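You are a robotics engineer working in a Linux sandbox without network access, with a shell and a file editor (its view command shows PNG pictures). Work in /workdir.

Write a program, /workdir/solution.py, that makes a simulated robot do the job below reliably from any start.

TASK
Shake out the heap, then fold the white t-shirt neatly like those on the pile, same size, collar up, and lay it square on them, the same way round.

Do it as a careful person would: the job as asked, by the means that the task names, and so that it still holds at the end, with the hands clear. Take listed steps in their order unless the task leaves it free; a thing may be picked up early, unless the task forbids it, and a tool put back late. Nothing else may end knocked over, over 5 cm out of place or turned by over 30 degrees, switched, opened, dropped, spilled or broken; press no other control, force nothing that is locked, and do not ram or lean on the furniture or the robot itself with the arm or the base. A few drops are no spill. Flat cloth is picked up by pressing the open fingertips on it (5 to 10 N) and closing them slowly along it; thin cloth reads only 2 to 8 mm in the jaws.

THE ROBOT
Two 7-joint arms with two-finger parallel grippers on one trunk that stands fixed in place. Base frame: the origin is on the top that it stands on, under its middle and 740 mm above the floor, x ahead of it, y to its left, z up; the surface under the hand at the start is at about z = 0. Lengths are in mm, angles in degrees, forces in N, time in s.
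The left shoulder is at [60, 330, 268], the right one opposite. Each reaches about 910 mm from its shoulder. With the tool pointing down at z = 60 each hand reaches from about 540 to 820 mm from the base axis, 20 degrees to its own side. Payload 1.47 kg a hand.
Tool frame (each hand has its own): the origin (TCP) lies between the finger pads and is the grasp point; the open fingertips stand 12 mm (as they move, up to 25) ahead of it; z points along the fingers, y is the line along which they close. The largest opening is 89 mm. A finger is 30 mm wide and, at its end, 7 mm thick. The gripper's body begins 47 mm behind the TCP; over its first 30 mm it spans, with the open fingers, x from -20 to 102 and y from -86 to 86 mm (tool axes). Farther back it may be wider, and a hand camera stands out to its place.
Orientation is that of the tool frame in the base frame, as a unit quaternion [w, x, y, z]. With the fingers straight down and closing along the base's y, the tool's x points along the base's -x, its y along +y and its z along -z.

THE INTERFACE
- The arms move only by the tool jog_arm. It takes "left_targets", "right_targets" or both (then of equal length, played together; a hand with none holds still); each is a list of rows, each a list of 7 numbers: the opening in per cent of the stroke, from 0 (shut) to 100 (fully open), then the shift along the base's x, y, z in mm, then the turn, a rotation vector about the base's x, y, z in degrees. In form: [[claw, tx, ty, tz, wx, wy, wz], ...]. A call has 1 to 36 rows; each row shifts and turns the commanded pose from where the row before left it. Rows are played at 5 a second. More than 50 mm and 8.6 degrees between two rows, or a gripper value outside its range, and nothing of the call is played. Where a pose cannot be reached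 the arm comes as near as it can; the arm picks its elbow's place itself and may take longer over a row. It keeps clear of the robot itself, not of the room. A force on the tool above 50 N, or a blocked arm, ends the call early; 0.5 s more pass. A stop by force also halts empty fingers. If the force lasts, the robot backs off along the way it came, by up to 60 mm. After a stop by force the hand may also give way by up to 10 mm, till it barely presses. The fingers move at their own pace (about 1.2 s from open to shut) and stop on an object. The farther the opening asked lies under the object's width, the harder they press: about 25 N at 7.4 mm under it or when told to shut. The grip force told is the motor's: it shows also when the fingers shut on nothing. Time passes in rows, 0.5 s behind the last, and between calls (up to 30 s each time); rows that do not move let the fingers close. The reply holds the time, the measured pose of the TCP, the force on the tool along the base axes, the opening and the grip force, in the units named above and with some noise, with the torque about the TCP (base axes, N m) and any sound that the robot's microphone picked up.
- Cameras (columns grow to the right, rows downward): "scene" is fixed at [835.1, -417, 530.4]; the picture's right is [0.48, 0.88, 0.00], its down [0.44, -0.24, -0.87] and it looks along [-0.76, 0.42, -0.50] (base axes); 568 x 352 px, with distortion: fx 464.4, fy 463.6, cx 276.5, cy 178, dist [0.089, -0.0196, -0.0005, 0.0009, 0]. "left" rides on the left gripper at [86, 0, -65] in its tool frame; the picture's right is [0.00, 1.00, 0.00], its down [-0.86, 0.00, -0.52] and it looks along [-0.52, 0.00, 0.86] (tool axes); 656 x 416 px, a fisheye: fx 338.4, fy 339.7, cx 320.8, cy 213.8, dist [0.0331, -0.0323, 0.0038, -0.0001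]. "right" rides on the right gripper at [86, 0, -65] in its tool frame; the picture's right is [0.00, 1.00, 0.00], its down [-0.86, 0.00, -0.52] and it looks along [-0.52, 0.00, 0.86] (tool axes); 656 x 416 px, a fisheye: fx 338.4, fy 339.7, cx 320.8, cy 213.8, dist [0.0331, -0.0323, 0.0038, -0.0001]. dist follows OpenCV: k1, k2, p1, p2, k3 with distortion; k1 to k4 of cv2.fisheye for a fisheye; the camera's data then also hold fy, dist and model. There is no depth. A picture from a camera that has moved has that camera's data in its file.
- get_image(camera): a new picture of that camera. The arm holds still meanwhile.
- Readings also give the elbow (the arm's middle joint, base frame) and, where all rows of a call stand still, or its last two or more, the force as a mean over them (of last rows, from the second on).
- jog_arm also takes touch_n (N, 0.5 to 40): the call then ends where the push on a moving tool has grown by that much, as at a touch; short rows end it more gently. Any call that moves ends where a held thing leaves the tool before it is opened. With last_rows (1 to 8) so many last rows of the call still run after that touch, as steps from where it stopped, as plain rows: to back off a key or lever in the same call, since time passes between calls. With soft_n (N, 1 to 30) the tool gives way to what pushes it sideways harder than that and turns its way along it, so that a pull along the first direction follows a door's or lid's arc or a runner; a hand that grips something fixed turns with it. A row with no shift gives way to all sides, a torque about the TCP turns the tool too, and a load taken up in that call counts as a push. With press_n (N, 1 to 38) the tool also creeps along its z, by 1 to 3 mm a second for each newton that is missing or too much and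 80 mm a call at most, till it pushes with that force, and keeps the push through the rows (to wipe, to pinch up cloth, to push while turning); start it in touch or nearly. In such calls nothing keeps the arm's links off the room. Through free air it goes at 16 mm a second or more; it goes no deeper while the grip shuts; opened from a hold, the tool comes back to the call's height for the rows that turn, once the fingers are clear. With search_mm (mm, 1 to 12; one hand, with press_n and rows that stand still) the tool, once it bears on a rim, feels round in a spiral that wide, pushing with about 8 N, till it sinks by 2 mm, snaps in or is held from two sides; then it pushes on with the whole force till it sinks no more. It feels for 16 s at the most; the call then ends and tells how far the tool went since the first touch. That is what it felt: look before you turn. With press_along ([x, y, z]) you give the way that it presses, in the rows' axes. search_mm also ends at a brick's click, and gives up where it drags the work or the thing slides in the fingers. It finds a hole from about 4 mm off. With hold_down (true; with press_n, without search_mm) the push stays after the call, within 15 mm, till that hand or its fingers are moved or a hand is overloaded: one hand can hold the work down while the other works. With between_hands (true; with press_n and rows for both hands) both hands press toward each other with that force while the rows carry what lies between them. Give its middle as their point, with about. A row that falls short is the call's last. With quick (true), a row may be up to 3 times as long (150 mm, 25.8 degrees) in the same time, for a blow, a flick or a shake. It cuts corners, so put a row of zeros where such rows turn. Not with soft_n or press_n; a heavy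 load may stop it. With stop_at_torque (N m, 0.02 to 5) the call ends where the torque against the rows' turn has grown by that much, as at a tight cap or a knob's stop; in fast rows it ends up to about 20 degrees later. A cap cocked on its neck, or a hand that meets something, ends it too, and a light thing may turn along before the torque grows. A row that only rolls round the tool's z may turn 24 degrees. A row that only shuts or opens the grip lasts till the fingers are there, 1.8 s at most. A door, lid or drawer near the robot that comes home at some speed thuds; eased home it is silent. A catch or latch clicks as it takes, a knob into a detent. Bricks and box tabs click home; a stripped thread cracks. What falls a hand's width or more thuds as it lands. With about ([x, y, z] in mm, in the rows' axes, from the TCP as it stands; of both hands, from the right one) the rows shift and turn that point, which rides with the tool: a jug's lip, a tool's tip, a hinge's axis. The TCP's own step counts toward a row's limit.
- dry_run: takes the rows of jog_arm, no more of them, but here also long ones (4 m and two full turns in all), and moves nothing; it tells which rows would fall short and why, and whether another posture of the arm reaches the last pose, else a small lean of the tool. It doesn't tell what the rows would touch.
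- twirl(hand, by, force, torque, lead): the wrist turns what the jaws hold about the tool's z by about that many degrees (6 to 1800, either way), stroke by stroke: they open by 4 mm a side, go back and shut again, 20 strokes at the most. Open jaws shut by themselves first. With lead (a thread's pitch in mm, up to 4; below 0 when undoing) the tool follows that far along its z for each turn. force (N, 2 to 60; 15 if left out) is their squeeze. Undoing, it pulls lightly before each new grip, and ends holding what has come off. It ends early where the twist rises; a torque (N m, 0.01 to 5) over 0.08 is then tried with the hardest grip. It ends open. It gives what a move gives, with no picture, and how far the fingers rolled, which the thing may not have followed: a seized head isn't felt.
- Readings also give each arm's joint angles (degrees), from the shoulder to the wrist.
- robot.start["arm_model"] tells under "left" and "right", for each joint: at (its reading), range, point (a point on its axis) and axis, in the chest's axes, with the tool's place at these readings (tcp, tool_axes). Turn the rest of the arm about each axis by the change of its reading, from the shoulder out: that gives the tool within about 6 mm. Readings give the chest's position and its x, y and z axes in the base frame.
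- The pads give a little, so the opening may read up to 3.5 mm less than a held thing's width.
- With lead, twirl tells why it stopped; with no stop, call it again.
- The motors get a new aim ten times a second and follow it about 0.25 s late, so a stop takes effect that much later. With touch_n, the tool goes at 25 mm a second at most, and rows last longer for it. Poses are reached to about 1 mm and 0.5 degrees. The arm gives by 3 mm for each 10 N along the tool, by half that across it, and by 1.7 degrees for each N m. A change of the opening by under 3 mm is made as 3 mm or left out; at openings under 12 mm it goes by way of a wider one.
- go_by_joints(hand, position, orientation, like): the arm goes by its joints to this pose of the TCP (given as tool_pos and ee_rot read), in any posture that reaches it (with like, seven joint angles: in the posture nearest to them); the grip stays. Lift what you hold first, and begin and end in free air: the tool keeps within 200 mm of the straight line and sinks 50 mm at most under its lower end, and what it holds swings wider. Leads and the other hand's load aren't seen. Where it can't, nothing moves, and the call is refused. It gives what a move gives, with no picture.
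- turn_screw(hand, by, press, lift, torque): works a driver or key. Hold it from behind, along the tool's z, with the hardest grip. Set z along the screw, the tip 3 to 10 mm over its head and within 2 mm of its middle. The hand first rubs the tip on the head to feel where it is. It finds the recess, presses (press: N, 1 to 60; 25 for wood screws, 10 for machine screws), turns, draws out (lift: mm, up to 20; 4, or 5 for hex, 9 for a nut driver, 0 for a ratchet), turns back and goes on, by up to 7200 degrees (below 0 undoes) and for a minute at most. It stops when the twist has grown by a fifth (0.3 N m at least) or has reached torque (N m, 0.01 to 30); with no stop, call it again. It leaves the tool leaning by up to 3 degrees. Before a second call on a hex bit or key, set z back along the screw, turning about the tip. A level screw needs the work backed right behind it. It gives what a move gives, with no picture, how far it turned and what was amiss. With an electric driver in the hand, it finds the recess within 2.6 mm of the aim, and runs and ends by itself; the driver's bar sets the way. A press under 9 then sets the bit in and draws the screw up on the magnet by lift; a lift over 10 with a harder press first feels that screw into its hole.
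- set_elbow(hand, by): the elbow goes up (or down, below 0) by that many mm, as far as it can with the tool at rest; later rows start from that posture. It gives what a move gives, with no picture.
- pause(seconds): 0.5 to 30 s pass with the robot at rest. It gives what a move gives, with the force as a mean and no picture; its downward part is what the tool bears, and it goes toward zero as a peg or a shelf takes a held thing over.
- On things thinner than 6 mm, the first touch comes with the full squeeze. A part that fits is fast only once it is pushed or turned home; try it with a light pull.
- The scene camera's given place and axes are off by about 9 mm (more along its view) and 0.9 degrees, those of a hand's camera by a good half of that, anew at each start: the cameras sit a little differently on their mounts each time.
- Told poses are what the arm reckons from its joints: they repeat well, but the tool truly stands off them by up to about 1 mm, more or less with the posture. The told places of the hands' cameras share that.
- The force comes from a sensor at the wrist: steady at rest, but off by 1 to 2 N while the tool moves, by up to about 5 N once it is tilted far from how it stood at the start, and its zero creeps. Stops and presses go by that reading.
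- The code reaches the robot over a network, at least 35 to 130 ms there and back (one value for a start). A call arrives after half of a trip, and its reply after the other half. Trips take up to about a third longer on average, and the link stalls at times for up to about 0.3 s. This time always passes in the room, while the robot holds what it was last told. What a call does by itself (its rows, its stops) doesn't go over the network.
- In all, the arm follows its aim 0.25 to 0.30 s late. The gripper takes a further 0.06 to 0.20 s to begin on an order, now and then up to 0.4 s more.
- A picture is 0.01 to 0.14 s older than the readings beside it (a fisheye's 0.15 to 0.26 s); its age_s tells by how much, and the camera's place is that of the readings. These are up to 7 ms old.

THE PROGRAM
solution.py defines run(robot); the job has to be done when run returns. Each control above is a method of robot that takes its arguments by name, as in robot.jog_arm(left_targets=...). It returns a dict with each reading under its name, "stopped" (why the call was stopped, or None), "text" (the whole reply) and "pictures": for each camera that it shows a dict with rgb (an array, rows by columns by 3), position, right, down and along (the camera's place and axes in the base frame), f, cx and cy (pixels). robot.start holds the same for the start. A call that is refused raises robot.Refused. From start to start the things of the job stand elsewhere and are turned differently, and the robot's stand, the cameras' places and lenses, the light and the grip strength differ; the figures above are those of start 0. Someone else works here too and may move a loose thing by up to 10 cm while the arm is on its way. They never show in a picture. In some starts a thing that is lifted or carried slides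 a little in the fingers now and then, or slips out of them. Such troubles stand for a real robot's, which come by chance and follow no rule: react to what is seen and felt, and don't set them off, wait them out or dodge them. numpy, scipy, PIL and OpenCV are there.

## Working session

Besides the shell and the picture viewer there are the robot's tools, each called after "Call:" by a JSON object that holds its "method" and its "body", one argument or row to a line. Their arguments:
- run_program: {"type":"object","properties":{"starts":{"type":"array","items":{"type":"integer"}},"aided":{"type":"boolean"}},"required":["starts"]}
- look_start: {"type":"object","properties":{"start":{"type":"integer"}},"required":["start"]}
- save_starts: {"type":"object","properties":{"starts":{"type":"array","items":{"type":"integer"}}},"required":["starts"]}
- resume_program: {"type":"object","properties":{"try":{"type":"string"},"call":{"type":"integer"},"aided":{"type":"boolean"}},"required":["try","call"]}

Start 0 reads:
time: 0.0
left_tool_pos: [461.7, -24.1, 283.6]
left_ee_rot: [0.0, 0.001, 1.0, 0.0]
left_contact_force: [0.0, 0.0, 0.0]
left_torque: [0.0, 0.0, 0.0]
left_width: 88.8
left_grip_force: 0.1
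left_joint angles: [29.3, 11.5, 13.5, 93.9, -2.8, 74.9, -136.7]
left_elbow: [148.9, 266.1, 545.0]
right_tool_pos: [338.4, -315.9, 343.3]
right_ee_rot: [0.0, 0.0, 1.0, -0.001]
right_contact_force: [0.0, 0.0, 0.0]
right_torque: [0.0, 0.0, 0.0]
right_width: 88.8
right_grip_force: 0.0
right_joint angles: [65.2, -54.7, -35.4, 129.4, -28.6, 98.5, -141.7]
right_elbow: [-2.3, -536.8, 472.0]
chest position: [0.1, -0.2, 267.9]
chest axes: [[1.0, -0.0002, 0.0], [0.0002, 1.0, 0.0], [0.0, 0.0, 1.0]]
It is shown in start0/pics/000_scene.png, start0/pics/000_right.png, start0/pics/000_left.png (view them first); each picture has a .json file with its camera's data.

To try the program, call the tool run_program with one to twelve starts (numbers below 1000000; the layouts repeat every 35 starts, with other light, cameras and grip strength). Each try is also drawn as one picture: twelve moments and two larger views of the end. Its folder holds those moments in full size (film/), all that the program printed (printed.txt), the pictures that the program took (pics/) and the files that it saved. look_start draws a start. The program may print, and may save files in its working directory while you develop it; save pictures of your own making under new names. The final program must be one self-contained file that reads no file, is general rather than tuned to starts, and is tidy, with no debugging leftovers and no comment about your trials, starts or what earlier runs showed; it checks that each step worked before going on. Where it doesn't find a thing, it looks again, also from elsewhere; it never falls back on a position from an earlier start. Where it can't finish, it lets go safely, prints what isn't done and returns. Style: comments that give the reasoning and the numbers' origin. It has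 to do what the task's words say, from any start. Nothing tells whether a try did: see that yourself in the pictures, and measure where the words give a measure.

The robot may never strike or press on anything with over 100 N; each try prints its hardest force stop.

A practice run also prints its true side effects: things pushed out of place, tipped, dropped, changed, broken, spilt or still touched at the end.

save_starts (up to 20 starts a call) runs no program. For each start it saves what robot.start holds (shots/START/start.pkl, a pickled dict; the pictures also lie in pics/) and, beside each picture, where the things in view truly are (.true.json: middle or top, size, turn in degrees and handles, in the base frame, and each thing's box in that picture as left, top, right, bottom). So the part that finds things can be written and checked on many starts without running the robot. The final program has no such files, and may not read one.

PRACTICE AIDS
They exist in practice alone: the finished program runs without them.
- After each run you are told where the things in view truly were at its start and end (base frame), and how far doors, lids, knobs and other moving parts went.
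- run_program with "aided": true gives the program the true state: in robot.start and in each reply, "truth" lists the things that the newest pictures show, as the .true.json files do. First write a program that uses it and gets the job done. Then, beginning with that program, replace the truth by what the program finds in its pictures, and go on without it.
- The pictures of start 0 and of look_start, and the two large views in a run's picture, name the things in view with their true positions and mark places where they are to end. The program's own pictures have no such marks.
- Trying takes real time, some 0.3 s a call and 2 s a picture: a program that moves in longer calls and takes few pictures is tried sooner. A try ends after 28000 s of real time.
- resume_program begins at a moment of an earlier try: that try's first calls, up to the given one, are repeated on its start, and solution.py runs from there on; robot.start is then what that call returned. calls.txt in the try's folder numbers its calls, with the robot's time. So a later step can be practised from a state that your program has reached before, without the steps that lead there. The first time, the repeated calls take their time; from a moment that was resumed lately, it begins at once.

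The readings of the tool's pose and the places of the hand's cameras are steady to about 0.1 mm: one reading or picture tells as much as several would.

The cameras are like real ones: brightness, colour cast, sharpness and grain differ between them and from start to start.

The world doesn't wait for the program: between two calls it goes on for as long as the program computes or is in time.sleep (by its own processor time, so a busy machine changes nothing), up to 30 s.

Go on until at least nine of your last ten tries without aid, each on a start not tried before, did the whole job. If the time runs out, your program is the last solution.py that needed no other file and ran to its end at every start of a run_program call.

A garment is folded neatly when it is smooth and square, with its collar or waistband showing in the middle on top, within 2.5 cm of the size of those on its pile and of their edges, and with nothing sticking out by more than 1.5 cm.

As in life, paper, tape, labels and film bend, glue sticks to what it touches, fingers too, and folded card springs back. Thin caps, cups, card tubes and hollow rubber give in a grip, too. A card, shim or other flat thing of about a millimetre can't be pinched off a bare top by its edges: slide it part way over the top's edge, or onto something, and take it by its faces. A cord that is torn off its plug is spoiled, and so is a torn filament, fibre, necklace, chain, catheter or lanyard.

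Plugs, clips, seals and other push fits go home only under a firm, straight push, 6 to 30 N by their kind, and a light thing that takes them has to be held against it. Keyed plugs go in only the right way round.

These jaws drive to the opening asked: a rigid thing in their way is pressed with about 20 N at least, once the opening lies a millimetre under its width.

```bash
cd /workdir; ls -laR . | head -50; cat start0/pics/*.json; nproc; free -g; python3 -c "import sys, cv2, scipy, numpy; print(sys.version, cv2.__version__, scipy.__version__, numpy.__version__)"; pip list 2>/dev/null
```

```text
.:
total 16
drwxr-xr-x  4 agent agent 4096 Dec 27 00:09 .
drwxr-xr-x 22 root  root  4096 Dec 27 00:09 ..
drwxr-xr-x  2 agent agent 4096 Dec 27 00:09 pics
drwxr-xr-x  3 agent agent 4096 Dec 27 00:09 start0

./pics:
total 8
drwxr-xr-x 2 agent agent 4096 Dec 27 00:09 .
drwxr-xr-x 4 agent agent 4096 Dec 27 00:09 ..

./start0:
total 12
drwxr-xr-x 3 agent agent 4096 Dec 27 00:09 .
drwxr-xr-x 4 agent agent 4096 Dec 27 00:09 ..
drwxr-xr-x 2 agent agent 4096 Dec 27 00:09 pics

./start0/pics:
total 920
drwxr-xr-x 2 agent agent   4096 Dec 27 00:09 .
drwxr-xr-x 3 agent agent   4096 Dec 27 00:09 ..
-rw-r--r-- 1 agent agent    267 Jan  1  1970 000_left.json
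-rw-r--r-- 1 agent agent 344721 Jan  1  1970 000_left.png
-rw-r--r-- 1 agent agent    272 Jan  1  1970 000_right.json
-rw-r--r-- 1 agent agent 337332 Jan  1  1970 000_right.png
-rw-r--r-- 1 agent agent    271 Jan  1  1970 000_scene.json
-rw-r--r-- 1 agent agent 232328 Jan  1  1970 000_scene.png
{"position": [375.9, -23.5, 348.8], "right": [0.0013, 1.0, 0.0019], "down": [0.8566, -0.0021, 0.516], "along": [0.516, 0.0009, -0.8566], "f": 338.4, "cx": 320.8, "cy": 213.8, "fy": 339.7, "dist": [0.0331, -0.0323, 0.0038, -0.0001], "model": "fisheye", "age_s": 0.209}{"position": [251.9, -316.2, 408.7], "right": [0.0005, 1.0, -0.0001], "down": [0.8565, -0.0003, 0.5162], "along": [0.5162, -0.0003, -0.8565], "f": 338.4, "cx": 320.8, "cy": 213.8, "fy": 339.7, "dist": [0.0331, -0.0323, 0.0038, -0.0001], "model": "fisheye", "age_s": 0.194}{"position": [835.1, -417.0, 530.4], "right": [0.48, 0.8773, 0.0], "down": [0.4396, -0.2406, -0.8654], "along": [-0.7592, 0.4154, -0.5012], "f": 464.4, "cx": 276.5, "cy": 178.0, "fy": 463.6, "dist": [0.089, -0.0196, -0.0005, 0.0009, 0], "model": "radial", "age_s": 0.039}2
               total        used        free      shared  buff/cache   available
Mem:               3           0           3           0           0           3
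Swap:              0           0           0
3.13.15 (main, Aug  5 2026, 12:25:43) [GCC 15.3.0] 4.12.0 1.16.1 2.3.5
```

View /workdir/start0/pics/000_scene.png

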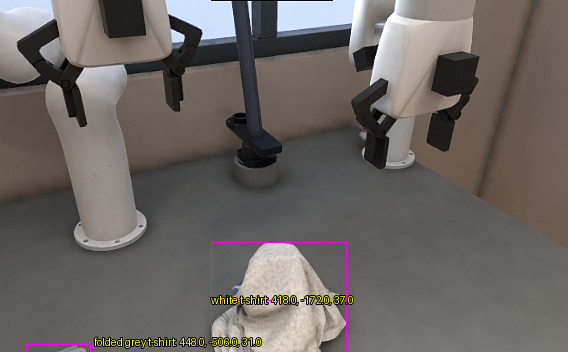

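View /workdir/start0/pics/000_right.png

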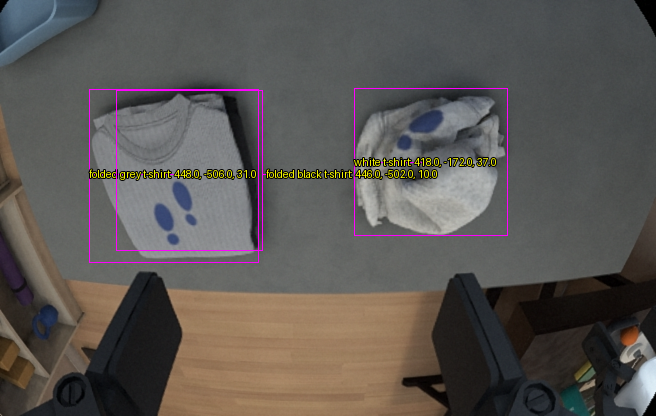

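View /workdir/start0/pics/000_left.png

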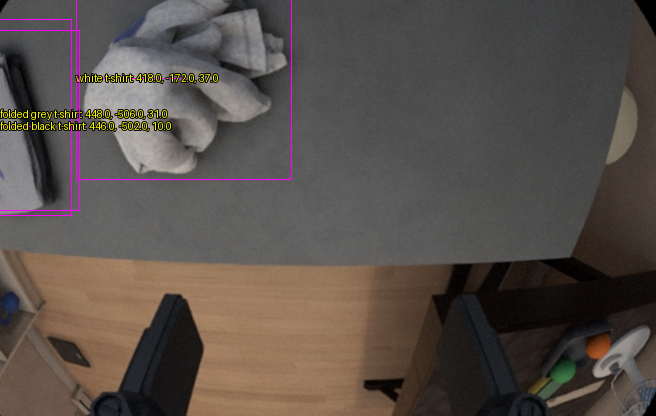

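Call:
{"method": "save_starts", "body": {
  "starts": [0,1,2,3,4,5,6,7,8,9,10,11,12,13,14,15,16,17,18,19]
}}

```text
shots/0: start.pkl, pics/000_scene.true.json, pics/000_right.true.json, pics/000_left.true.json
shots/1: start.pkl, pics/000_scene.true.json, pics/000_right.true.json, pics/000_left.true.json
shots/2: start.pkl, pics/000_scene.true.json, pics/000_right.true.json, pics/000_left.true.json
shots/3: start.pkl, pics/000_scene.true.json, pics/000_right.true.json, pics/000_left.true.json
shots/4: start.pkl, pics/000_scene.true.json, pics/000_right.true.json, pics/000_left.true.json
shots/5: start.pkl, pics/000_scene.true.json, pics/000_right.true.json, pics/000_left.true.json
shots/6: start.pkl, pics/000_scene.true.json, pics/000_right.true.json, pics/000_left.true.json
shots/7: start.pkl, pics/000_scene.true.json, pics/000_right.true.json, pics/000_left.true.json
shots/8: start.pkl, pics/000_scene.true.json, pics/000_right.true.json, pics/000_left.true.json
shots/9: start.pkl, pics/000_scene.true.json, pics/000_right.true.json, pics/000_left.true.json
shots/10: start.pkl, pics/000_scene.true.json, pics/000_right.true.json, pics/000_left.true.json
shots/11: start.pkl, pics/000_scene.true.json, pics/000_right.true.json, pics/000_left.true.json
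shots/12: start.pkl, pics/000_scene.true.json, pics/000_right.true.json, pics/000_left.true.json
shots/13: start.pkl, pics/000_scene.true.json, pics/000_right.true.json, pics/000_left.true.json
shots/14: start.pkl, pics/000_scene.true.json, pics/000_right.true.json, pics/000_left.true.json
shots/15: start.pkl, pics/000_scene.true.json, pics/000_right.true.json, pics/000_left.true.json
shots/16: start.pkl, pics/000_scene.true.json, pics/000_right.true.json, pics/000_left.true.json
shots/17: start.pkl, pics/000_scene.true.json, pics/000_right.true.json, pics/000_left.true.json
shots/18: start.pkl, pics/000_scene.true.json, pics/000_right.true.json, pics/000_left.true.json
shots/19: start.pkl, pics/000_scene.true.json, pics/000_right.true.json, pics/000_left.true.json
```

Call:
{"method": "look_start", "body": {
  "start": 1
}}

```text
time: 0.0
left_tool_pos: [388.3, 56.7, 295.2]
left_ee_rot: [0.001, 0.0, 1.0, 0.0]
left_contact_force: [0.0, 0.0, 0.0]
left_torque: [0.0, 0.0, 0.0]
left_width: 88.8
left_grip_force: 0.2
left_joint angles: [32.5, -10.1, 6.8, 116.7, 1.2, 73.3, -141.2]
left_elbow: [57.1, 325.3, 565.9]
right_tool_pos: [384.6, -257.1, 307.8]
right_ee_rot: [0.0, 0.0, 1.0, 0.0]
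right_contact_force: [0.0, 0.0, 0.0]
right_torque: [0.0, 0.0, 0.0]
right_width: 88.8
right_grip_force: 0.1
right_joint angles: [73.3, -43.9, -42.8, 128.9, -28.2, 86.8, -138.6]
right_elbow: [43.9, -508.0, 506.0]
chest position: [0.1, -0.1, 268.1]
chest axes: [[1.0, -0.0002, 0.0], [0.0002, 1.0, 0.0], [0.0, 0.0, 1.0]]
pictures: runs/002_start1/pics/000_scene.png, runs/002_start1/pics/000_right.png, runs/002_start1/pics/000_left.png
```

Call:
{"method": "save_starts", "body": {
  "starts": [20,21,22,23,24,25,26,27,28,29,30,31,32,33,34,35,36,70]
}}

```text
shots/20: start.pkl, pics/000_scene.true.json, pics/000_right.true.json, pics/000_left.true.json
shots/21: start.pkl, pics/000_scene.true.json, pics/000_right.true.json, pics/000_left.true.json
shots/22: start.pkl, pics/000_scene.true.json, pics/000_right.true.json, pics/000_left.true.json
shots/23: start.pkl, pics/000_scene.true.json, pics/000_right.true.json, pics/000_left.true.json
shots/24: start.pkl, pics/000_scene.true.json, pics/000_right.true.json, pics/000_left.true.json
shots/25: start.pkl, pics/000_scene.true.json, pics/000_right.true.json, pics/000_left.true.json
shots/26: start.pkl, pics/000_scene.true.json, pics/000_right.true.json, pics/000_left.true.json
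shots/27: start.pkl, pics/000_scene.true.json, pics/000_right.true.json, pics/000_left.true.json
shots/28: start.pkl, pics/000_scene.true.json, pics/000_right.true.json, pics/000_left.true.json
shots/29: start.pkl, pics/000_scene.true.json, pics/000_right.true.json, pics/000_left.true.json
shots/30: start.pkl, pics/000_scene.true.json, pics/000_right.true.json, pics/000_left.true.json
shots/31: start.pkl, pics/000_scene.true.json, pics/000_right.true.json, pics/000_left.true.json
shots/32: start.pkl, pics/000_scene.true.json, pics/000_right.true.json, pics/000_left.true.json
shots/33: start.pkl, pics/000_scene.true.json, pics/000_right.true.json, pics/000_left.true.json
shots/34: start.pkl, pics/000_scene.true.json, pics/000_right.true.json, pics/000_left.true.json
shots/35: start.pkl, pics/000_scene.true.json, pics/000_right.true.json, pics/000_left.true.json
shots/36: start.pkl, pics/000_scene.true.json, pics/000_right.true.json, pics/000_left.true.json
shots/70: start.pkl, pics/000_scene.true.json, pics/000_right.true.json, pics/000_left.true.json
```

```bash
cd /workdir; ls -R shots/0; cat shots/0/pics/*.true.json; python3 -c "
import pickle
d=pickle.load(open('shots/0/start.pkl','rb'))
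for k,v in d.items():
    if k=='pictures':
        for c,p in v.items(): print(c,{kk:(vv.shape if hasattr(vv,'shape') else vv) for kk,vv in p.items()})
    else: print(k,repr(v))
"
```

```text
shots/0:
pics
start.pkl

shots/0/pics:
000_left.json
000_left.png
000_left.true.json
000_right.json
000_right.png
000_right.true.json
000_scene.json
000_scene.png
000_scene.true.json
{"time_s": 0.0, "things": [{"name": "white t-shirt", "centre": [418.0, -172.0, 37.0], "corners": [[517.0, -235.0, 18.0], [453.0, -77.0, 5.0], [331.0, -97.0, 11.0], [363.0, -247.0, 3.0]], "top_z": 134.0, "own_corners": [[498.0, -176.0, 1.0], [418.0, -195.0, 1.0], [400.0, -71.0, 1.0], [476.0, -243.0, 3.0]], "lies_open": 0.16, "neck": [334.0, -112.0, 2.0], "box": [76, -17, 291, 179]}, {"name": "folded grey t-shirt", "centre": [448.0, -506.0, 31.0], "size": [215.0, 244.0, 21.0], "yaw": 97.0, "tilt": 0, "foot_top_z": [21.0, 41.0], "box": [-62, 19, 71, 215]}, {"name": "folded black t-shirt", "centre": [446.0, -502.0, 10.0], "size": [215.0, 244.0, 21.0], "yaw": 94.0, "tilt": 0, "foot_top_z": [-2.0, 22.0], "box": [-15, 30, 79, 210]}]}{"time_s": 0.0, "things": [{"name": "white t-shirt", "centre": [418.0, -172.0, 37.0], "corners": [[517.0, -235.0, 18.0], [453.0, -77.0, 5.0], [331.0, -97.0, 11.0], [363.0, -247.0, 3.0]], "top_z": 134.0, "own_corners": [[498.0, -176.0, 1.0], [418.0, -195.0, 1.0], [400.0, -71.0, 1.0], [476.0, -243.0, 3.0]], "lies_open": 0.16, "neck": [334.0, -112.0, 2.0], "box": [354, 88, 507, 235]}, {"name": "folded grey t-shirt", "centre": [448.0, -506.0, 31.0], "size": [215.0, 244.0, 21.0], "yaw": 97.0, "tilt": 0, "foot_top_z": [21.0, 41.0], "box": [89, 89, 258, 262]}, {"name": "folded black t-shirt", "centre": [446.0, -502.0, 10.0], "size": [215.0, 244.0, 21.0], "yaw": 94.0, "tilt": 0, "foot_top_z":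 [-2.0, 22.0], "box": [116, 90, 262, 250]}]}{"time_s": 0.0, "things": [{"name": "white t-shirt", "centre": [418.0, -172.0, 37.0], "corners": [[517.0, -235.0, 18.0], [453.0, -77.0, 5.0], [331.0, -97.0, 11.0], [363.0, -247.0, 3.0]], "top_z": 134.0, "own_corners": [[498.0, -176.0, 1.0], [418.0, -195.0, 1.0], [400.0, -71.0, 1.0], [476.0, -243.0, 3.0]], "lies_open": 0.16, "neck": [334.0, -112.0, 2.0], "box": [211, 242, 346, 356]}, {"name": "folded grey t-shirt", "centre": [448.0, -506.0, 31.0], "size": [215.0, 244.0, 21.0], "yaw": 97.0, "tilt": 0, "foot_top_z": [21.0, 41.0], "box": [26, 344, 90, 359]}, {"name": "folded black t-shirt", "centre": [446.0, -502.0, 10.0], "size": [215.0, 244.0, 21.0], "yaw": 94.0, "tilt": 0, "foot_top_z": [-2.0, 22.0]}]}stopped None
text 'time: 0.0\nleft_tool_pos: [461.7, -24.1, 283.6]\nleft_ee_rot: [0.0, 0.001, 1.0, 0.0]\nleft_contact_force: [0.0, 0.0, 0.0]\nleft_torque: [0.0, 0.0, 0.0]\nleft_width: 88.8\nleft_grip_force: 0.1\nleft_joint angles: [29.3, 11.5, 13.5, 93.9, -2.8, 74.9, -136.7]\nleft_elbow: [148.9, 266.1, 545.0]\nright_tool_pos: [338.4, -315.9, 343.3]\nright_ee_rot: [0.0, 0.0, 1.0, -0.001]\nright_contact_force: [0.0, 0.0, 0.0]\nright_torque: [0.0, 0.0, 0.0]\nright_width: 88.8\nright_grip_force: 0.0\nright_joint angles: [65.2, -54.7, -35.4, 129.4, -28.6, 98.5, -141.7]\nright_elbow: [-2.3, -536.8, 472.0]\nchest position: [0.1, -0.2, 267.9]\nchest axes: [[1.0, -0.0002, 0.0], [0.0002, 1.0, 0.0], [0.0, 0.0, 1.0]]'
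time 0.0
left_tool_pos [461.7, -24.1, 283.6]
left_ee_rot [0.0, 0.001, 1.0, 0.0]
left_contact_force [0.0, 0.0, 0.0]
left_torque [0.0, 0.0, 0.0]
left_width 88.8
left_grip_force 0.1
left_joint angles [29.3, 11.5, 13.5, 93.9, -2.8, 74.9, -136.7]
left_elbow [148.9, 266.1, 545.0]
right_tool_pos [338.4, -315.9, 343.3]
right_ee_rot [0.0, 0.0, 1.0, -0.001]
right_contact_force [0.0, 0.0, 0.0]
right_torque [0.0, 0.0, 0.0]
right_width 88.8
right_grip_force 0.0
right_joint angles [65.2, -54.7, -35.4, 129.4, -28.6, 98.5, -141.7]
right_elbow [-2.3, -536.8, 472.0]
chest position [0.1, -0.2, 267.9]
chest axes [[1.0, -0.0002, 0.0], [0.0002, 1.0, 0.0], [0.0, 0.0, 1.0]]
scene {'position': (3,), 'right': (3,), 'down': (3,), 'along': (3,), 'f': 464.4, 'cx': 276.5, 'cy': 178.0, 'fy': 463.6, 'dist': (5,), 'model': 'radial', 'age_s': 0.039, 'rgb': (352, 568, 3)}
right {'position': (3,), 'right': (3,), 'down': (3,), 'along': (3,), 'f': 338.4, 'cx': 320.8, 'cy': 213.8, 'fy': 339.7, 'dist': (4,), 'model': 'fisheye', 'age_s': 0.194, 'rgb': (416, 656, 3)}
left {'position': (3,), 'right': (3,), 'down': (3,), 'along': (3,), 'f': 338.4, 'cx': 320.8, 'cy': 213.8, 'fy': 339.7, 'dist': (4,), 'model': 'fisheye', 'age_s': 0.209, 'rgb': (416, 656, 3)}
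arm_model {'left': {'at': [29.33, 11.54, 13.55, 93.88, -2.81, 74.93, -136.73], 'range': [[-175.0, 175.0], [-116.0, 118.0], [-175.0, 175.0], [-3.0, 181.0], [-175.0, 175.0], [-95.0, 178.0], [-175.0, 175.0]], 'point': [[60.0, 330.0, 0.0], [60.0, 330.0, 0.0], [111.1, 301.3, 287.1], [148.7, 266.1, 276.9], [406.4, 28.0, 262.5], [406.4, 28.0, 262.5], [461.7, -24.1, 165.4]], 'axis': [[0.0, 0.0, -1.0], [0.4899, 0.8718, 0.0], [-0.1745, 0.098, -0.9798], [0.6763, 0.7351, -0.0469], [-0.7022, 0.6627, 0.2604], [0.6865, 0.7272, 0.0005], [0.0, -0.0007, 1.0]], 'slides': [False, False, False, False, False, False, False], 'tcp': [461.7, -24.0, 15.6], 'tool_axes': [[-1.0, 0.0015, 0.0], [0.0015, 1.0, 0.0007], [0.0, 0.0007, -1.0]]}, 'right': {'at': [65.21, -54.67, -35.41, 129.38, -28.6, 98.51, -141.69], 'range': [[-175.0, 175.0], [-116.0, 118.0], [-175.0, 175.0], [-3.0, 181.0], [-175.0, 175.0], [-95.0, 178.0], [-175.0, 175.0]], 'point': [[60.0, -330.0, 0.0], [60.0, -330.0, 0.0], [-40.2, -547.0, 169.5], [-2.2, -537.3, 204.4], [278.8, -362.7, 322.1], [278.8, -362.7, 322.1], [338.4, -315.7, 225.0]], 'axis': [[0.0, 0.0, 1.0], [-0.9079, 0.4193, 0.0], [-0.3421, -0.7407, 0.5783], [-0.5995, 0.6459, 0.4727], [0.7764, 0.6129, 0.1472], [-0.6195, 0.785, -0.0008], [-0.0002, -0.0012, -1.0]], 'slides': [False, False, False, False, False, False, False], 'tcp': [338.4, -315.9, 75.2], 'tool_axes': [[-1.0, 0.0006, 0.0002], [0.0006, 1.0, -0.0012], [-0.0002, -0.0012, -1.0]]}}
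```

```bash
cd /workdir; mkdir -p dev out; cat > dev/sheet.py <<'E'
import sys, cv2, numpy as np, json, pickle
def sheet(imgs, cols, path, labels=None, scale=1.0):
    h=max(i.shape[0] for i in imgs); w=max(i.shape[1] for i in imgs)
    rows=(len(imgs)+cols-1)//cols
    S=np.zeros((rows*h,cols*w,3),np.uint8)
    for k,i in enumerate(imgs):
        if i.ndim==2: i=np.dstack([i]*3)
        r,c=divmod(k,cols); S[r*h:r*h+i.shape[0],c*w:c*w+i.shape[1]]=i
        if labels: cv2.putText(S,str(labels[k]),(c*w+5,r*h+22),0,0.7,(0,255,255),2)
    if scale!=1: S=cv2.resize(S,None,fx=scale,fy=scale,interpolation=cv2.INTER_AREA)
    cv2.imwrite(path,S)
E
python3 - <<'E'
import sys; sys.path.insert(0,'dev')
from sheet import *
for s in list(range(37))+[70]:
    T={}
    for c in ['scene','left','right']:
        for t in json.load(open(f'shots/{s}/pics/000_{c}.true.json'))['things']: T[t['name']]=t
    d=pickle.load(open(f'shots/{s}/start.pkl','rb'))
    print(s,'L',d['left_tool_pos'],'R',d['right_tool_pos'],'cam',d['pictures']['scene']['position'], d['chest position'])
    for n,t in T.items():
        print('    ',n,t['centre'],t.get('size'),t.get('yaw'),t.get('top_z'),t.get('lies_open'),t.get('foot_top_z'))
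for g in range(3):
    ss=list(range(g*12,g*12+12))
    sheet([cv2.imread(f'shots/{s}/pics/000_right.png') for s in ss],3,f'out/r{g}.png',ss)
    sheet([cv2.imread(f'shots/{s}/pics/000_left.png') for s in ss],3,f'out/l{g}.png',ss)
    sheet([cv2.imread(f'shots/{s}/pics/000_scene.png') for s in ss],3,f'out/s{g}.png',ss)
E
```

```text
0 L [461.7, -24.1, 283.6] R [338.4, -315.9, 343.3] cam [ 835.1 -417.   530.4] [0.1, -0.2, 267.9]
     white t-shirt [418.0, -172.0, 37.0] None None 134.0 0.16 None
     folded grey t-shirt [448.0, -506.0, 31.0] [215.0, 244.0, 21.0] 97.0 None None [21.0, 41.0]
     folded black t-shirt [446.0, -502.0, 10.0] [215.0, 244.0, 21.0] 94.0 None None [-2.0, 22.0]
1 L [388.3, 56.7, 295.2] R [384.6, -257.1, 307.8] cam [ 718.2 -371.1  601.7] [0.1, -0.1, 268.1]
     white t-shirt [386.0, -70.0, 36.0] None None 113.0 0.16 None
     folded grey t-shirt [398.0, -379.0, 31.0] [215.0, 244.0, 21.0] 90.0 None None [21.0, 41.0]
     folded black t-shirt [401.0, -370.0, 10.0] [215.0, 244.0, 21.0] 87.0 None None [-2.0, 22.0]
2 L [383.5, 80.4, 337.3] R [357.7, -293.9, 327.4] cam [ 783.6 -199.4  658.2] [0.1, -0.0, 268.0]
     white t-shirt [386.0, -70.0, 36.0] None None 113.0 0.16 None
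     folded grey t-shirt [388.0, -466.0, 31.0] [215.0, 244.0, 21.0] 97.0 None None [21.0, 41.0]
     folded black t-shirt [386.0, -462.0, 10.0] [215.0, 244.0, 21.0] 94.0 None None [-2.0, 22.0]
3 L [381.0, 90.9, 349.3] R [391.0, -247.6, 295.6] cam [804.   31.1 635.3] [0.0, 0.2, 267.9]
     white t-shirt [415.0, -100.0, 37.0] None None 113.0 0.16 None
     folded grey t-shirt [452.0, -454.0, 31.0] [215.0, 244.0, 21.0] 79.0 None None [21.0, 41.0]
     folded black t-shirt [455.0, -441.0, 10.0] [215.0, 244.0, 21.0] 76.0 None None [-2.0, 22.0]
4 L [462.7, 5.3, 354.2] R [381.1, -403.6, 345.9] cam [841.7 -44.8 680. ] [-0.1, -0.0, 268.0]
     white t-shirt [336.0, -170.0, 36.0] None None 113.0 0.16 None
     folded grey t-shirt [367.0, -596.0, 31.0] [215.0, 244.0, 21.0] 96.0 None None [21.0, 41.0]
     folded black t-shirt [364.0, -592.0, 10.0] [215.0, 244.0, 21.0] 93.0 None None [-2.0, 22.0]
5 L [462.7, 13.4, 307.0] R [453.1, -471.7, 272.6] cam [ 881.2 -289.6  663.2] [0.2, 0.1, 268.0]
     white t-shirt [314.0, -150.0, 37.0] None None 113.0 0.16 None
     folded grey t-shirt [360.0, -525.0, 31.0] [215.0, 244.0, 21.0] 87.0 None None [21.0, 41.0]
     folded black t-shirt [363.0, -514.0, 10.0] [215.0, 244.0, 21.0] 85.0 None None [-2.0, 22.0]
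6 L [366.5, 395.9, 354.9] R [462.7, 8.4, 298.5] cam [825.6 275.1 767.5] [-0.0, 0.0, 268.0]
     white t-shirt [131.0, 151.0, 36.0] None None 113.0 0.16 None
     folded grey t-shirt [330.0, 410.0, 31.0] [215.0, 244.0, 21.0] -139.0 None None [21.0, 41.0]
     folded black t-shirt [319.0, 404.0, 10.0] [215.0, 244.0, 21.0] -142.0 None None [-2.0, 22.0]
7 L [371.8, 122.7, 359.7] R [413.6, -207.6, 279.7] cam [217.7 497.7 626. ] [-0.0, 0.1, 267.9]
     white t-shirt [368.0, -22.0, 37.0] None None 134.0 0.16 None
     folded grey t-shirt [382.0, -460.0, 31.0] [215.0, 244.0, 21.0] 90.0 None None [21.0, 41.0]
     folded black t-shirt [384.0, -451.0, 10.0] [215.0, 244.0, 21.0] 87.0 None None [-2.0, 22.0]
8 L [387.9, 55.2, 286.5] R [369.4, -277.7, 348.2] cam [ 661.8 -388.6  684.7] [-0.0, -0.1, 268.0]
     white t-shirt [386.0, -70.0, 36.0] None None 113.0 0.16 None
     folded grey t-shirt [423.0, -436.0, 31.0] [215.0, 244.0, 21.0] 100.0 None None [21.0, 41.0]
     folded black t-shirt [421.0, -435.0, 10.0] [215.0, 244.0, 21.0] 97.0 None None [-2.0, 22.0]
9 L [380.2, 94.6, 326.5] R [335.6, -203.0, 348.2] cam [ 753.8 -116.8  667.2] [-0.1, 0.0, 268.1]
     white t-shirt [415.0, -50.0, 37.0] None None 113.0 0.16 None
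     folded grey t-shirt [447.0, -481.0, 31.0] [215.0, 244.0, 21.0] 80.0 None None [21.0, 41.0]
     folded black t-shirt [451.0, -467.0, 10.0] [215.0, 244.0, 21.0] 77.0 None None [-2.0, 22.0]
10 L [422.2, 189.8, 311.3] R [360.0, -154.0, 354.0] cam [ 885.8   36.  1046.2] [-0.1, 0.0, 268.1]
     white t-shirt [386.0, -20.0, 36.0] None None 113.0 0.16 None
     folded grey t-shirt [403.0, -413.0, 31.0] [215.0, 244.0, 21.0] 116.0 None None [21.0, 41.0]
     folded black t-shirt [400.0, -406.0, 10.0] [215.0, 244.0, 21.0] 113.0 None None [-2.0, 22.0]
11 L [381.4, 90.1, 291.6] R [377.5, -267.8, 311.0] cam [1079.8 -239.5  805. ] [0.0, 0.0, 268.0]
     white t-shirt [386.0, -70.0, 36.0] None None 113.0 0.16 None
     folded grey t-shirt [406.0, -427.0, 31.0] [215.0, 244.0, 21.0] 95.0 None None [21.0, 41.0]
     folded black t-shirt [404.0, -422.0, 10.0] [215.0, 244.0, 21.0] 92.0 None None [-2.0, 22.0]
12 L [371.2, 124.8, 310.4] R [431.4, -248.5, 277.3] cam [ 867.8 -101.   565.7] [-0.1, -0.0, 268.0]
     white t-shirt [386.0, -20.0, 36.0] None None 113.0 0.16 None
     folded grey t-shirt [424.0, -369.0, 31.0] [215.0, 244.0, 21.0] 90.0 None None [21.0, 41.0]
     folded black t-shirt [426.0, -360.0, 10.0] [215.0, 244.0, 21.0] 88.0 None None [-2.0, 22.0]
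13 L [383.3, 77.1, 370.2] R [368.9, -279.6, 308.7] cam [ 732.2 -213.5  736.7] [-0.1, -0.0, 268.0]
     white t-shirt [418.0, -72.0, 37.0] None None 134.0 0.16 None
     folded grey t-shirt [503.0, -459.0, 31.0] [215.0, 244.0, 21.0] 92.0 None None [21.0, 41.0]
     folded black t-shirt [505.0, -451.0, 10.0] [215.0, 244.0, 21.0] 89.0 None None [-2.0, 22.0]
14 L [386.4, 61.2, 328.5] R [441.8, -240.6, 360.9] cam [  -8.  -524.6  669.2] [0.1, -0.1, 267.9]
     white t-shirt [386.0, -70.0, 36.0] None None 113.0 0.16 None
     folded grey t-shirt [376.0, -427.0, 31.0] [215.0, 244.0, 21.0] 78.0 None None [21.0, 41.0]
     folded black t-shirt [380.0, -414.0, 10.0] [215.0, 244.0, 21.0] 76.0 None None [-2.0, 22.0]
15 L [375.8, 109.3, 332.9] R [378.4, -266.2, 356.1] cam [ 855.5 -155.3  567.4] [0.0, -0.1, 267.9]
     white t-shirt [365.0, -50.0, 37.0] None None 113.0 0.16 None
     folded grey t-shirt [395.0, -379.0, 31.0] [215.0, 244.0, 21.0] 99.0 None None [21.0, 41.0]
     folded black t-shirt [393.0, -378.0, 10.0] [215.0, 244.0, 21.0] 97.0 None None [-2.0, 22.0]
16 L [453.0, 95.0, 274.5] R [394.1, -242.9, 318.0] cam [800.6 121.3 616.9] [0.2, 0.1, 268.2]
     white t-shirt [386.0, -70.0, 36.0] None None 113.0 0.16 None
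     folded grey t-shirt [395.0, -410.0, 31.0] [215.0, 244.0, 21.0] 69.0 None None [21.0, 41.0]
     folded black t-shirt [400.0, -405.0, 10.0] [215.0, 244.0, 21.0] 66.0 None None [-2.0, 22.0]
17 L [439.7, 145.3, 275.2] R [416.5, -202.1, 291.6] cam [ 766.6 -190.3  662.8] [0.3, 0.2, 267.9]
     white t-shirt [415.0, -50.0, 37.0] None None 113.0 0.16 None
     folded grey t-shirt [474.0, -506.0, 31.0] [215.0, 244.0, 21.0] 92.0 None None [21.0, 41.0]
     folded black t-shirt [475.0, -499.0, 10.0] [215.0, 244.0, 21.0] 90.0 None None [-2.0, 22.0]
18 L [504.5, 107.5, 271.5] R [406.5, -220.8, 315.8] cam [ -74.2 -450.4  689. ] [-0.1, 0.1, 267.9]
     white t-shirt [315.0, -50.0, 37.0] None None 113.0 0.16 None
     folded grey t-shirt [367.0, -487.0, 31.0] [215.0, 244.0, 21.0] 74.0 None None [21.0, 41.0]
     folded black t-shirt [371.0, -478.0, 10.0] [215.0, 244.0, 21.0] 71.0 None None [-2.0, 22.0]
19 L [377.5, 103.7, 361.7] R [408.2, -217.1, 326.9] cam [ 885.9   86.5 1032.6] [0.0, -0.1, 268.0]
     white t-shirt [415.0, -50.0, 37.0] None None 113.0 0.16 None
     folded grey t-shirt [454.0, -498.0, 31.0] [215.0, 244.0, 21.0] 86.0 None None [21.0, 41.0]
     folded black t-shirt [457.0, -486.0, 10.0] [215.0, 244.0, 21.0] 83.0 None None [-2.0, 22.0]
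20 L [367.9, 133.6, 308.4] R [406.7, -221.0, 330.3] cam [ 616.7 -305.9  748.1] [-0.0, -0.1, 267.8]
     white t-shirt [386.0, -20.0, 36.0] None None 113.0 0.16 None
     folded grey t-shirt [435.0, -452.0, 31.0] [215.0, 244.0, 21.0] 88.0 None None [21.0, 41.0]
     folded black t-shirt [438.0, -442.0, 10.0] [215.0, 244.0, 21.0] 86.0 None None [-2.0, 22.0]
21 L [446.1, 122.4, 269.1] R [378.8, -265.0, 343.0] cam [  70.  -441.2  751.4] [-0.0, -0.1, 268.0]
     white t-shirt [386.0, -70.0, 36.0] None None 113.0 0.16 None
     folded grey t-shirt [427.0, -411.0, 31.0] [215.0, 244.0, 21.0] 82.0 None None [21.0, 41.0]
     folded black t-shirt [431.0, -396.0, 10.0] [215.0, 244.0, 21.0] 80.0 None None [-2.0, 22.0]
22 L [426.1, 181.2, 288.9] R [406.8, -221.1, 277.2] cam [ -53.7 -450.9  699.7] [-0.1, 0.0, 268.0]
     white t-shirt [318.0, -22.0, 37.0] None None 134.0 0.16 None
     folded grey t-shirt [341.0, -323.0, 31.0] [215.0, 244.0, 21.0] 93.0 None None [21.0, 41.0]
     folded black t-shirt [341.0, -317.0, 10.0] [215.0, 244.0, 21.0] 91.0 None None [-2.0, 22.0]
23 L [383.8, 77.4, 305.3] R [430.3, -371.4, 270.2] cam [ 701.6 -225.3  785.2] [0.0, -0.1, 268.1]
     white t-shirt [418.0, -122.0, 37.0] None None 134.0 0.16 None
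     folded grey t-shirt [488.0, -553.0, 31.0] [215.0, 244.0, 21.0] 85.0 None None [21.0, 41.0]
     folded black t-shirt [491.0, -541.0, 10.0] [215.0, 244.0, 21.0] 83.0 None None [-2.0, 22.0]
24 L [453.5, 93.8, 269.9] R [347.7, -179.9, 336.9] cam [ 740.3 -114.5  699.9] [0.0, -0.0, 268.0]
     white t-shirt [436.0, -70.0, 36.0] None None 113.0 0.16 None
     folded grey t-shirt [481.0, -446.0, 31.0] [215.0, 244.0, 21.0] 94.0 None None [21.0, 41.0]
     folded black t-shirt [479.0, -440.0, 10.0] [215.0, 244.0, 21.0] 92.0 None None [-2.0, 22.0]
25 L [387.8, 54.9, 337.8] R [465.1, -369.0, 304.8] cam [ 902.2 -117.7  622.6] [-0.1, 0.1, 268.0]
     white t-shirt [432.0, -148.0, 37.0] None None 134.0 0.16 None
     folded grey t-shirt [455.0, -481.0, 31.0] [215.0, 244.0, 21.0] 87.0 None None [21.0, 41.0]
     folded black t-shirt [458.0, -470.0, 10.0] [215.0, 244.0, 21.0] 85.0 None None [-2.0, 22.0]
26 L [356.4, 161.6, 334.2] R [418.0, -198.6, 290.7] cam [ 821.4 -175.1  561.4] [0.1, 0.0, 267.9]
     white t-shirt [365.0, 0.0, 37.0] None None 113.0 0.16 None
     folded grey t-shirt [442.0, -376.0, 31.0] [215.0, 244.0, 21.0] 88.0 None None [21.0, 41.0]
     folded black t-shirt [444.0, -366.0, 10.0] [215.0, 244.0, 21.0] 86.0 None None [-2.0, 22.0]
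27 L [382.1, 515.4, 332.7] R [462.7, 22.1, 343.1] cam [831.7 494.5 754. ] [0.1, -0.2, 268.1]
     white t-shirt [131.0, 151.0, 36.0] None None 113.0 0.16 None
     folded grey t-shirt [329.0, 457.0, 31.0] [215.0, 244.0, 21.0] -137.0 None None [21.0, 41.0]
     folded black t-shirt [320.0, 452.0, 10.0] [215.0, 244.0, 21.0] -140.0 None None [-2.0, 22.0]
28 L [339.2, 477.1, 351.6] R [454.2, 89.8, 289.8] cam [801.3 592.9 603. ] [-0.1, 0.1, 268.0]
     white t-shirt [131.0, 151.0, 36.0] None None 113.0 0.16 None
     folded grey t-shirt [343.0, 423.0, 31.0] [215.0, 244.0, 21.0] -142.0 None None [21.0, 41.0]
     folded black t-shirt [331.0, 415.0, 10.0] [215.0, 244.0, 21.0] -145.0 None None [-2.0, 22.0]
29 L [377.1, 105.9, 361.6] R [365.8, -283.6, 356.2] cam [ 719.2 -367.2  671.9] [-0.1, -0.0, 267.8]
     white t-shirt [368.0, -72.0, 37.0] None None 134.0 0.16 None
     folded grey t-shirt [438.0, -409.0, 31.0] [215.0, 244.0, 21.0] 97.0 None None [21.0, 41.0]
     folded black t-shirt [435.0, -406.0, 10.0] [215.0, 244.0, 21.0] 94.0 None None [-2.0, 22.0]
30 L [451.9, 489.6, 291.9] R [454.9, 85.4, 266.7] cam [1011.   590.3 1041.1] [-0.0, -0.1, 268.1]
     white t-shirt [131.0, 151.0, 36.0] None None 113.0 0.16 None
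     folded grey t-shirt [333.0, 437.0, 31.0] [215.0, 244.0, 21.0] -135.0 None None [21.0, 41.0]
     folded black t-shirt [325.0, 432.0, 10.0] [215.0, 244.0, 21.0] -138.0 None None [-2.0, 22.0]
     washing basket [730.0, 316.0, 45.0] [300.0, 210.0, 90.0] 149.0 None None [0.0, 90.0]
31 L [387.9, 55.1, 281.3] R [358.1, -293.1, 324.1] cam [ 625.8 -365.   720.8] [0.1, -0.1, 268.2]
     white t-shirt [418.0, -122.0, 37.0] None None 134.0 0.16 None
     folded grey t-shirt [483.0, -449.0, 31.0] [215.0, 244.0, 21.0] 103.0 None None [21.0, 41.0]
     folded black t-shirt [480.0, -447.0, 10.0] [215.0, 244.0, 21.0] 100.0 None None [-2.0, 22.0]
32 L [462.8, -3.6, 325.0] R [338.9, -314.9, 351.9] cam [ 758.4 -503.1  595.4] [0.1, -0.1, 267.9]
     white t-shirt [335.0, -120.0, 36.0] None None 113.0 0.16 None
     folded grey t-shirt [337.0, -465.0, 31.0] [215.0, 244.0, 21.0] 74.0 None None [21.0, 41.0]
     folded black t-shirt [341.0, -456.0, 10.0] [215.0, 244.0, 21.0] 72.0 None None [-2.0, 22.0]
33 L [388.7, 42.8, 331.4] R [403.9, -349.1, 276.8] cam [ 728.9 -529.6  589.6] [-0.0, 0.0, 268.1]
     white t-shirt [418.0, -172.0, 37.0] None None 134.0 0.16 None
     folded grey t-shirt [477.0, -551.0, 31.0] [215.0, 244.0, 21.0] 103.0 None None [21.0, 41.0]
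     folded black t-shirt [475.0, -550.0, 10.0] [215.0, 244.0, 21.0] 100.0 None None [-2.0, 22.0]
34 L [381.4, 85.9, 376.6] R [391.2, -245.8, 289.3] cam [865.4 -90.6 591.2] [0.1, 0.1, 268.1]
     white t-shirt [415.0, -50.0, 37.0] None None 113.0 0.16 None
     folded grey t-shirt [467.0, -385.0, 31.0] [215.0, 244.0, 21.0] 100.0 None None [21.0, 41.0]
     folded black t-shirt [464.0, -384.0, 10.0] [215.0, 244.0, 21.0] 97.0 None None [-2.0, 22.0]
35 L [463.1, 5.9, 281.3] R [369.5, -425.5, 357.3] cam [ 924.9 -408.3 1054. ] [-0.0, 0.0, 267.8]
     white t-shirt [418.0, -172.0, 37.0] None None 134.0 0.16 None
     folded grey t-shirt [448.0, -506.0, 31.0] [215.0, 244.0, 21.0] 97.0 None None [21.0, 41.0]
     folded black t-shirt [446.0, -502.0, 10.0] [215.0, 244.0, 21.0] 94.0 None None [-2.0, 22.0]
36 L [374.3, 115.1, 313.8] R [383.3, -259.4, 344.9] cam [ 705.2 -238.7  722.9] [-0.0, 0.1, 268.0]
     white t-shirt [386.0, -70.0, 36.0] None None 113.0 0.16 None
     folded grey t-shirt [398.0, -379.0, 31.0] [215.0, 244.0, 21.0] 90.0 None None [21.0, 41.0]
     folded black t-shirt [401.0, -370.0, 10.0] [215.0, 244.0, 21.0] 87.0 None None [-2.0, 22.0]
70 L [462.5, 22.5, 304.0] R [440.3, -443.1, 295.0] cam [ 782.9 -238.1  770.9] [-0.0, -0.0, 268.1]
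     white t-shirt [418.0, -172.0, 37.0] None None 134.0 0.16 None
     folded grey t-shirt [448.0, -506.0, 31.0] [215.0, 244.0, 21.0] 97.0 None None [21.0, 41.0]
     folded black t-shirt [446.0, -502.0, 10.0] [215.0, 244.0, 21.0] 94.0 None None [-2.0, 22.0]
```

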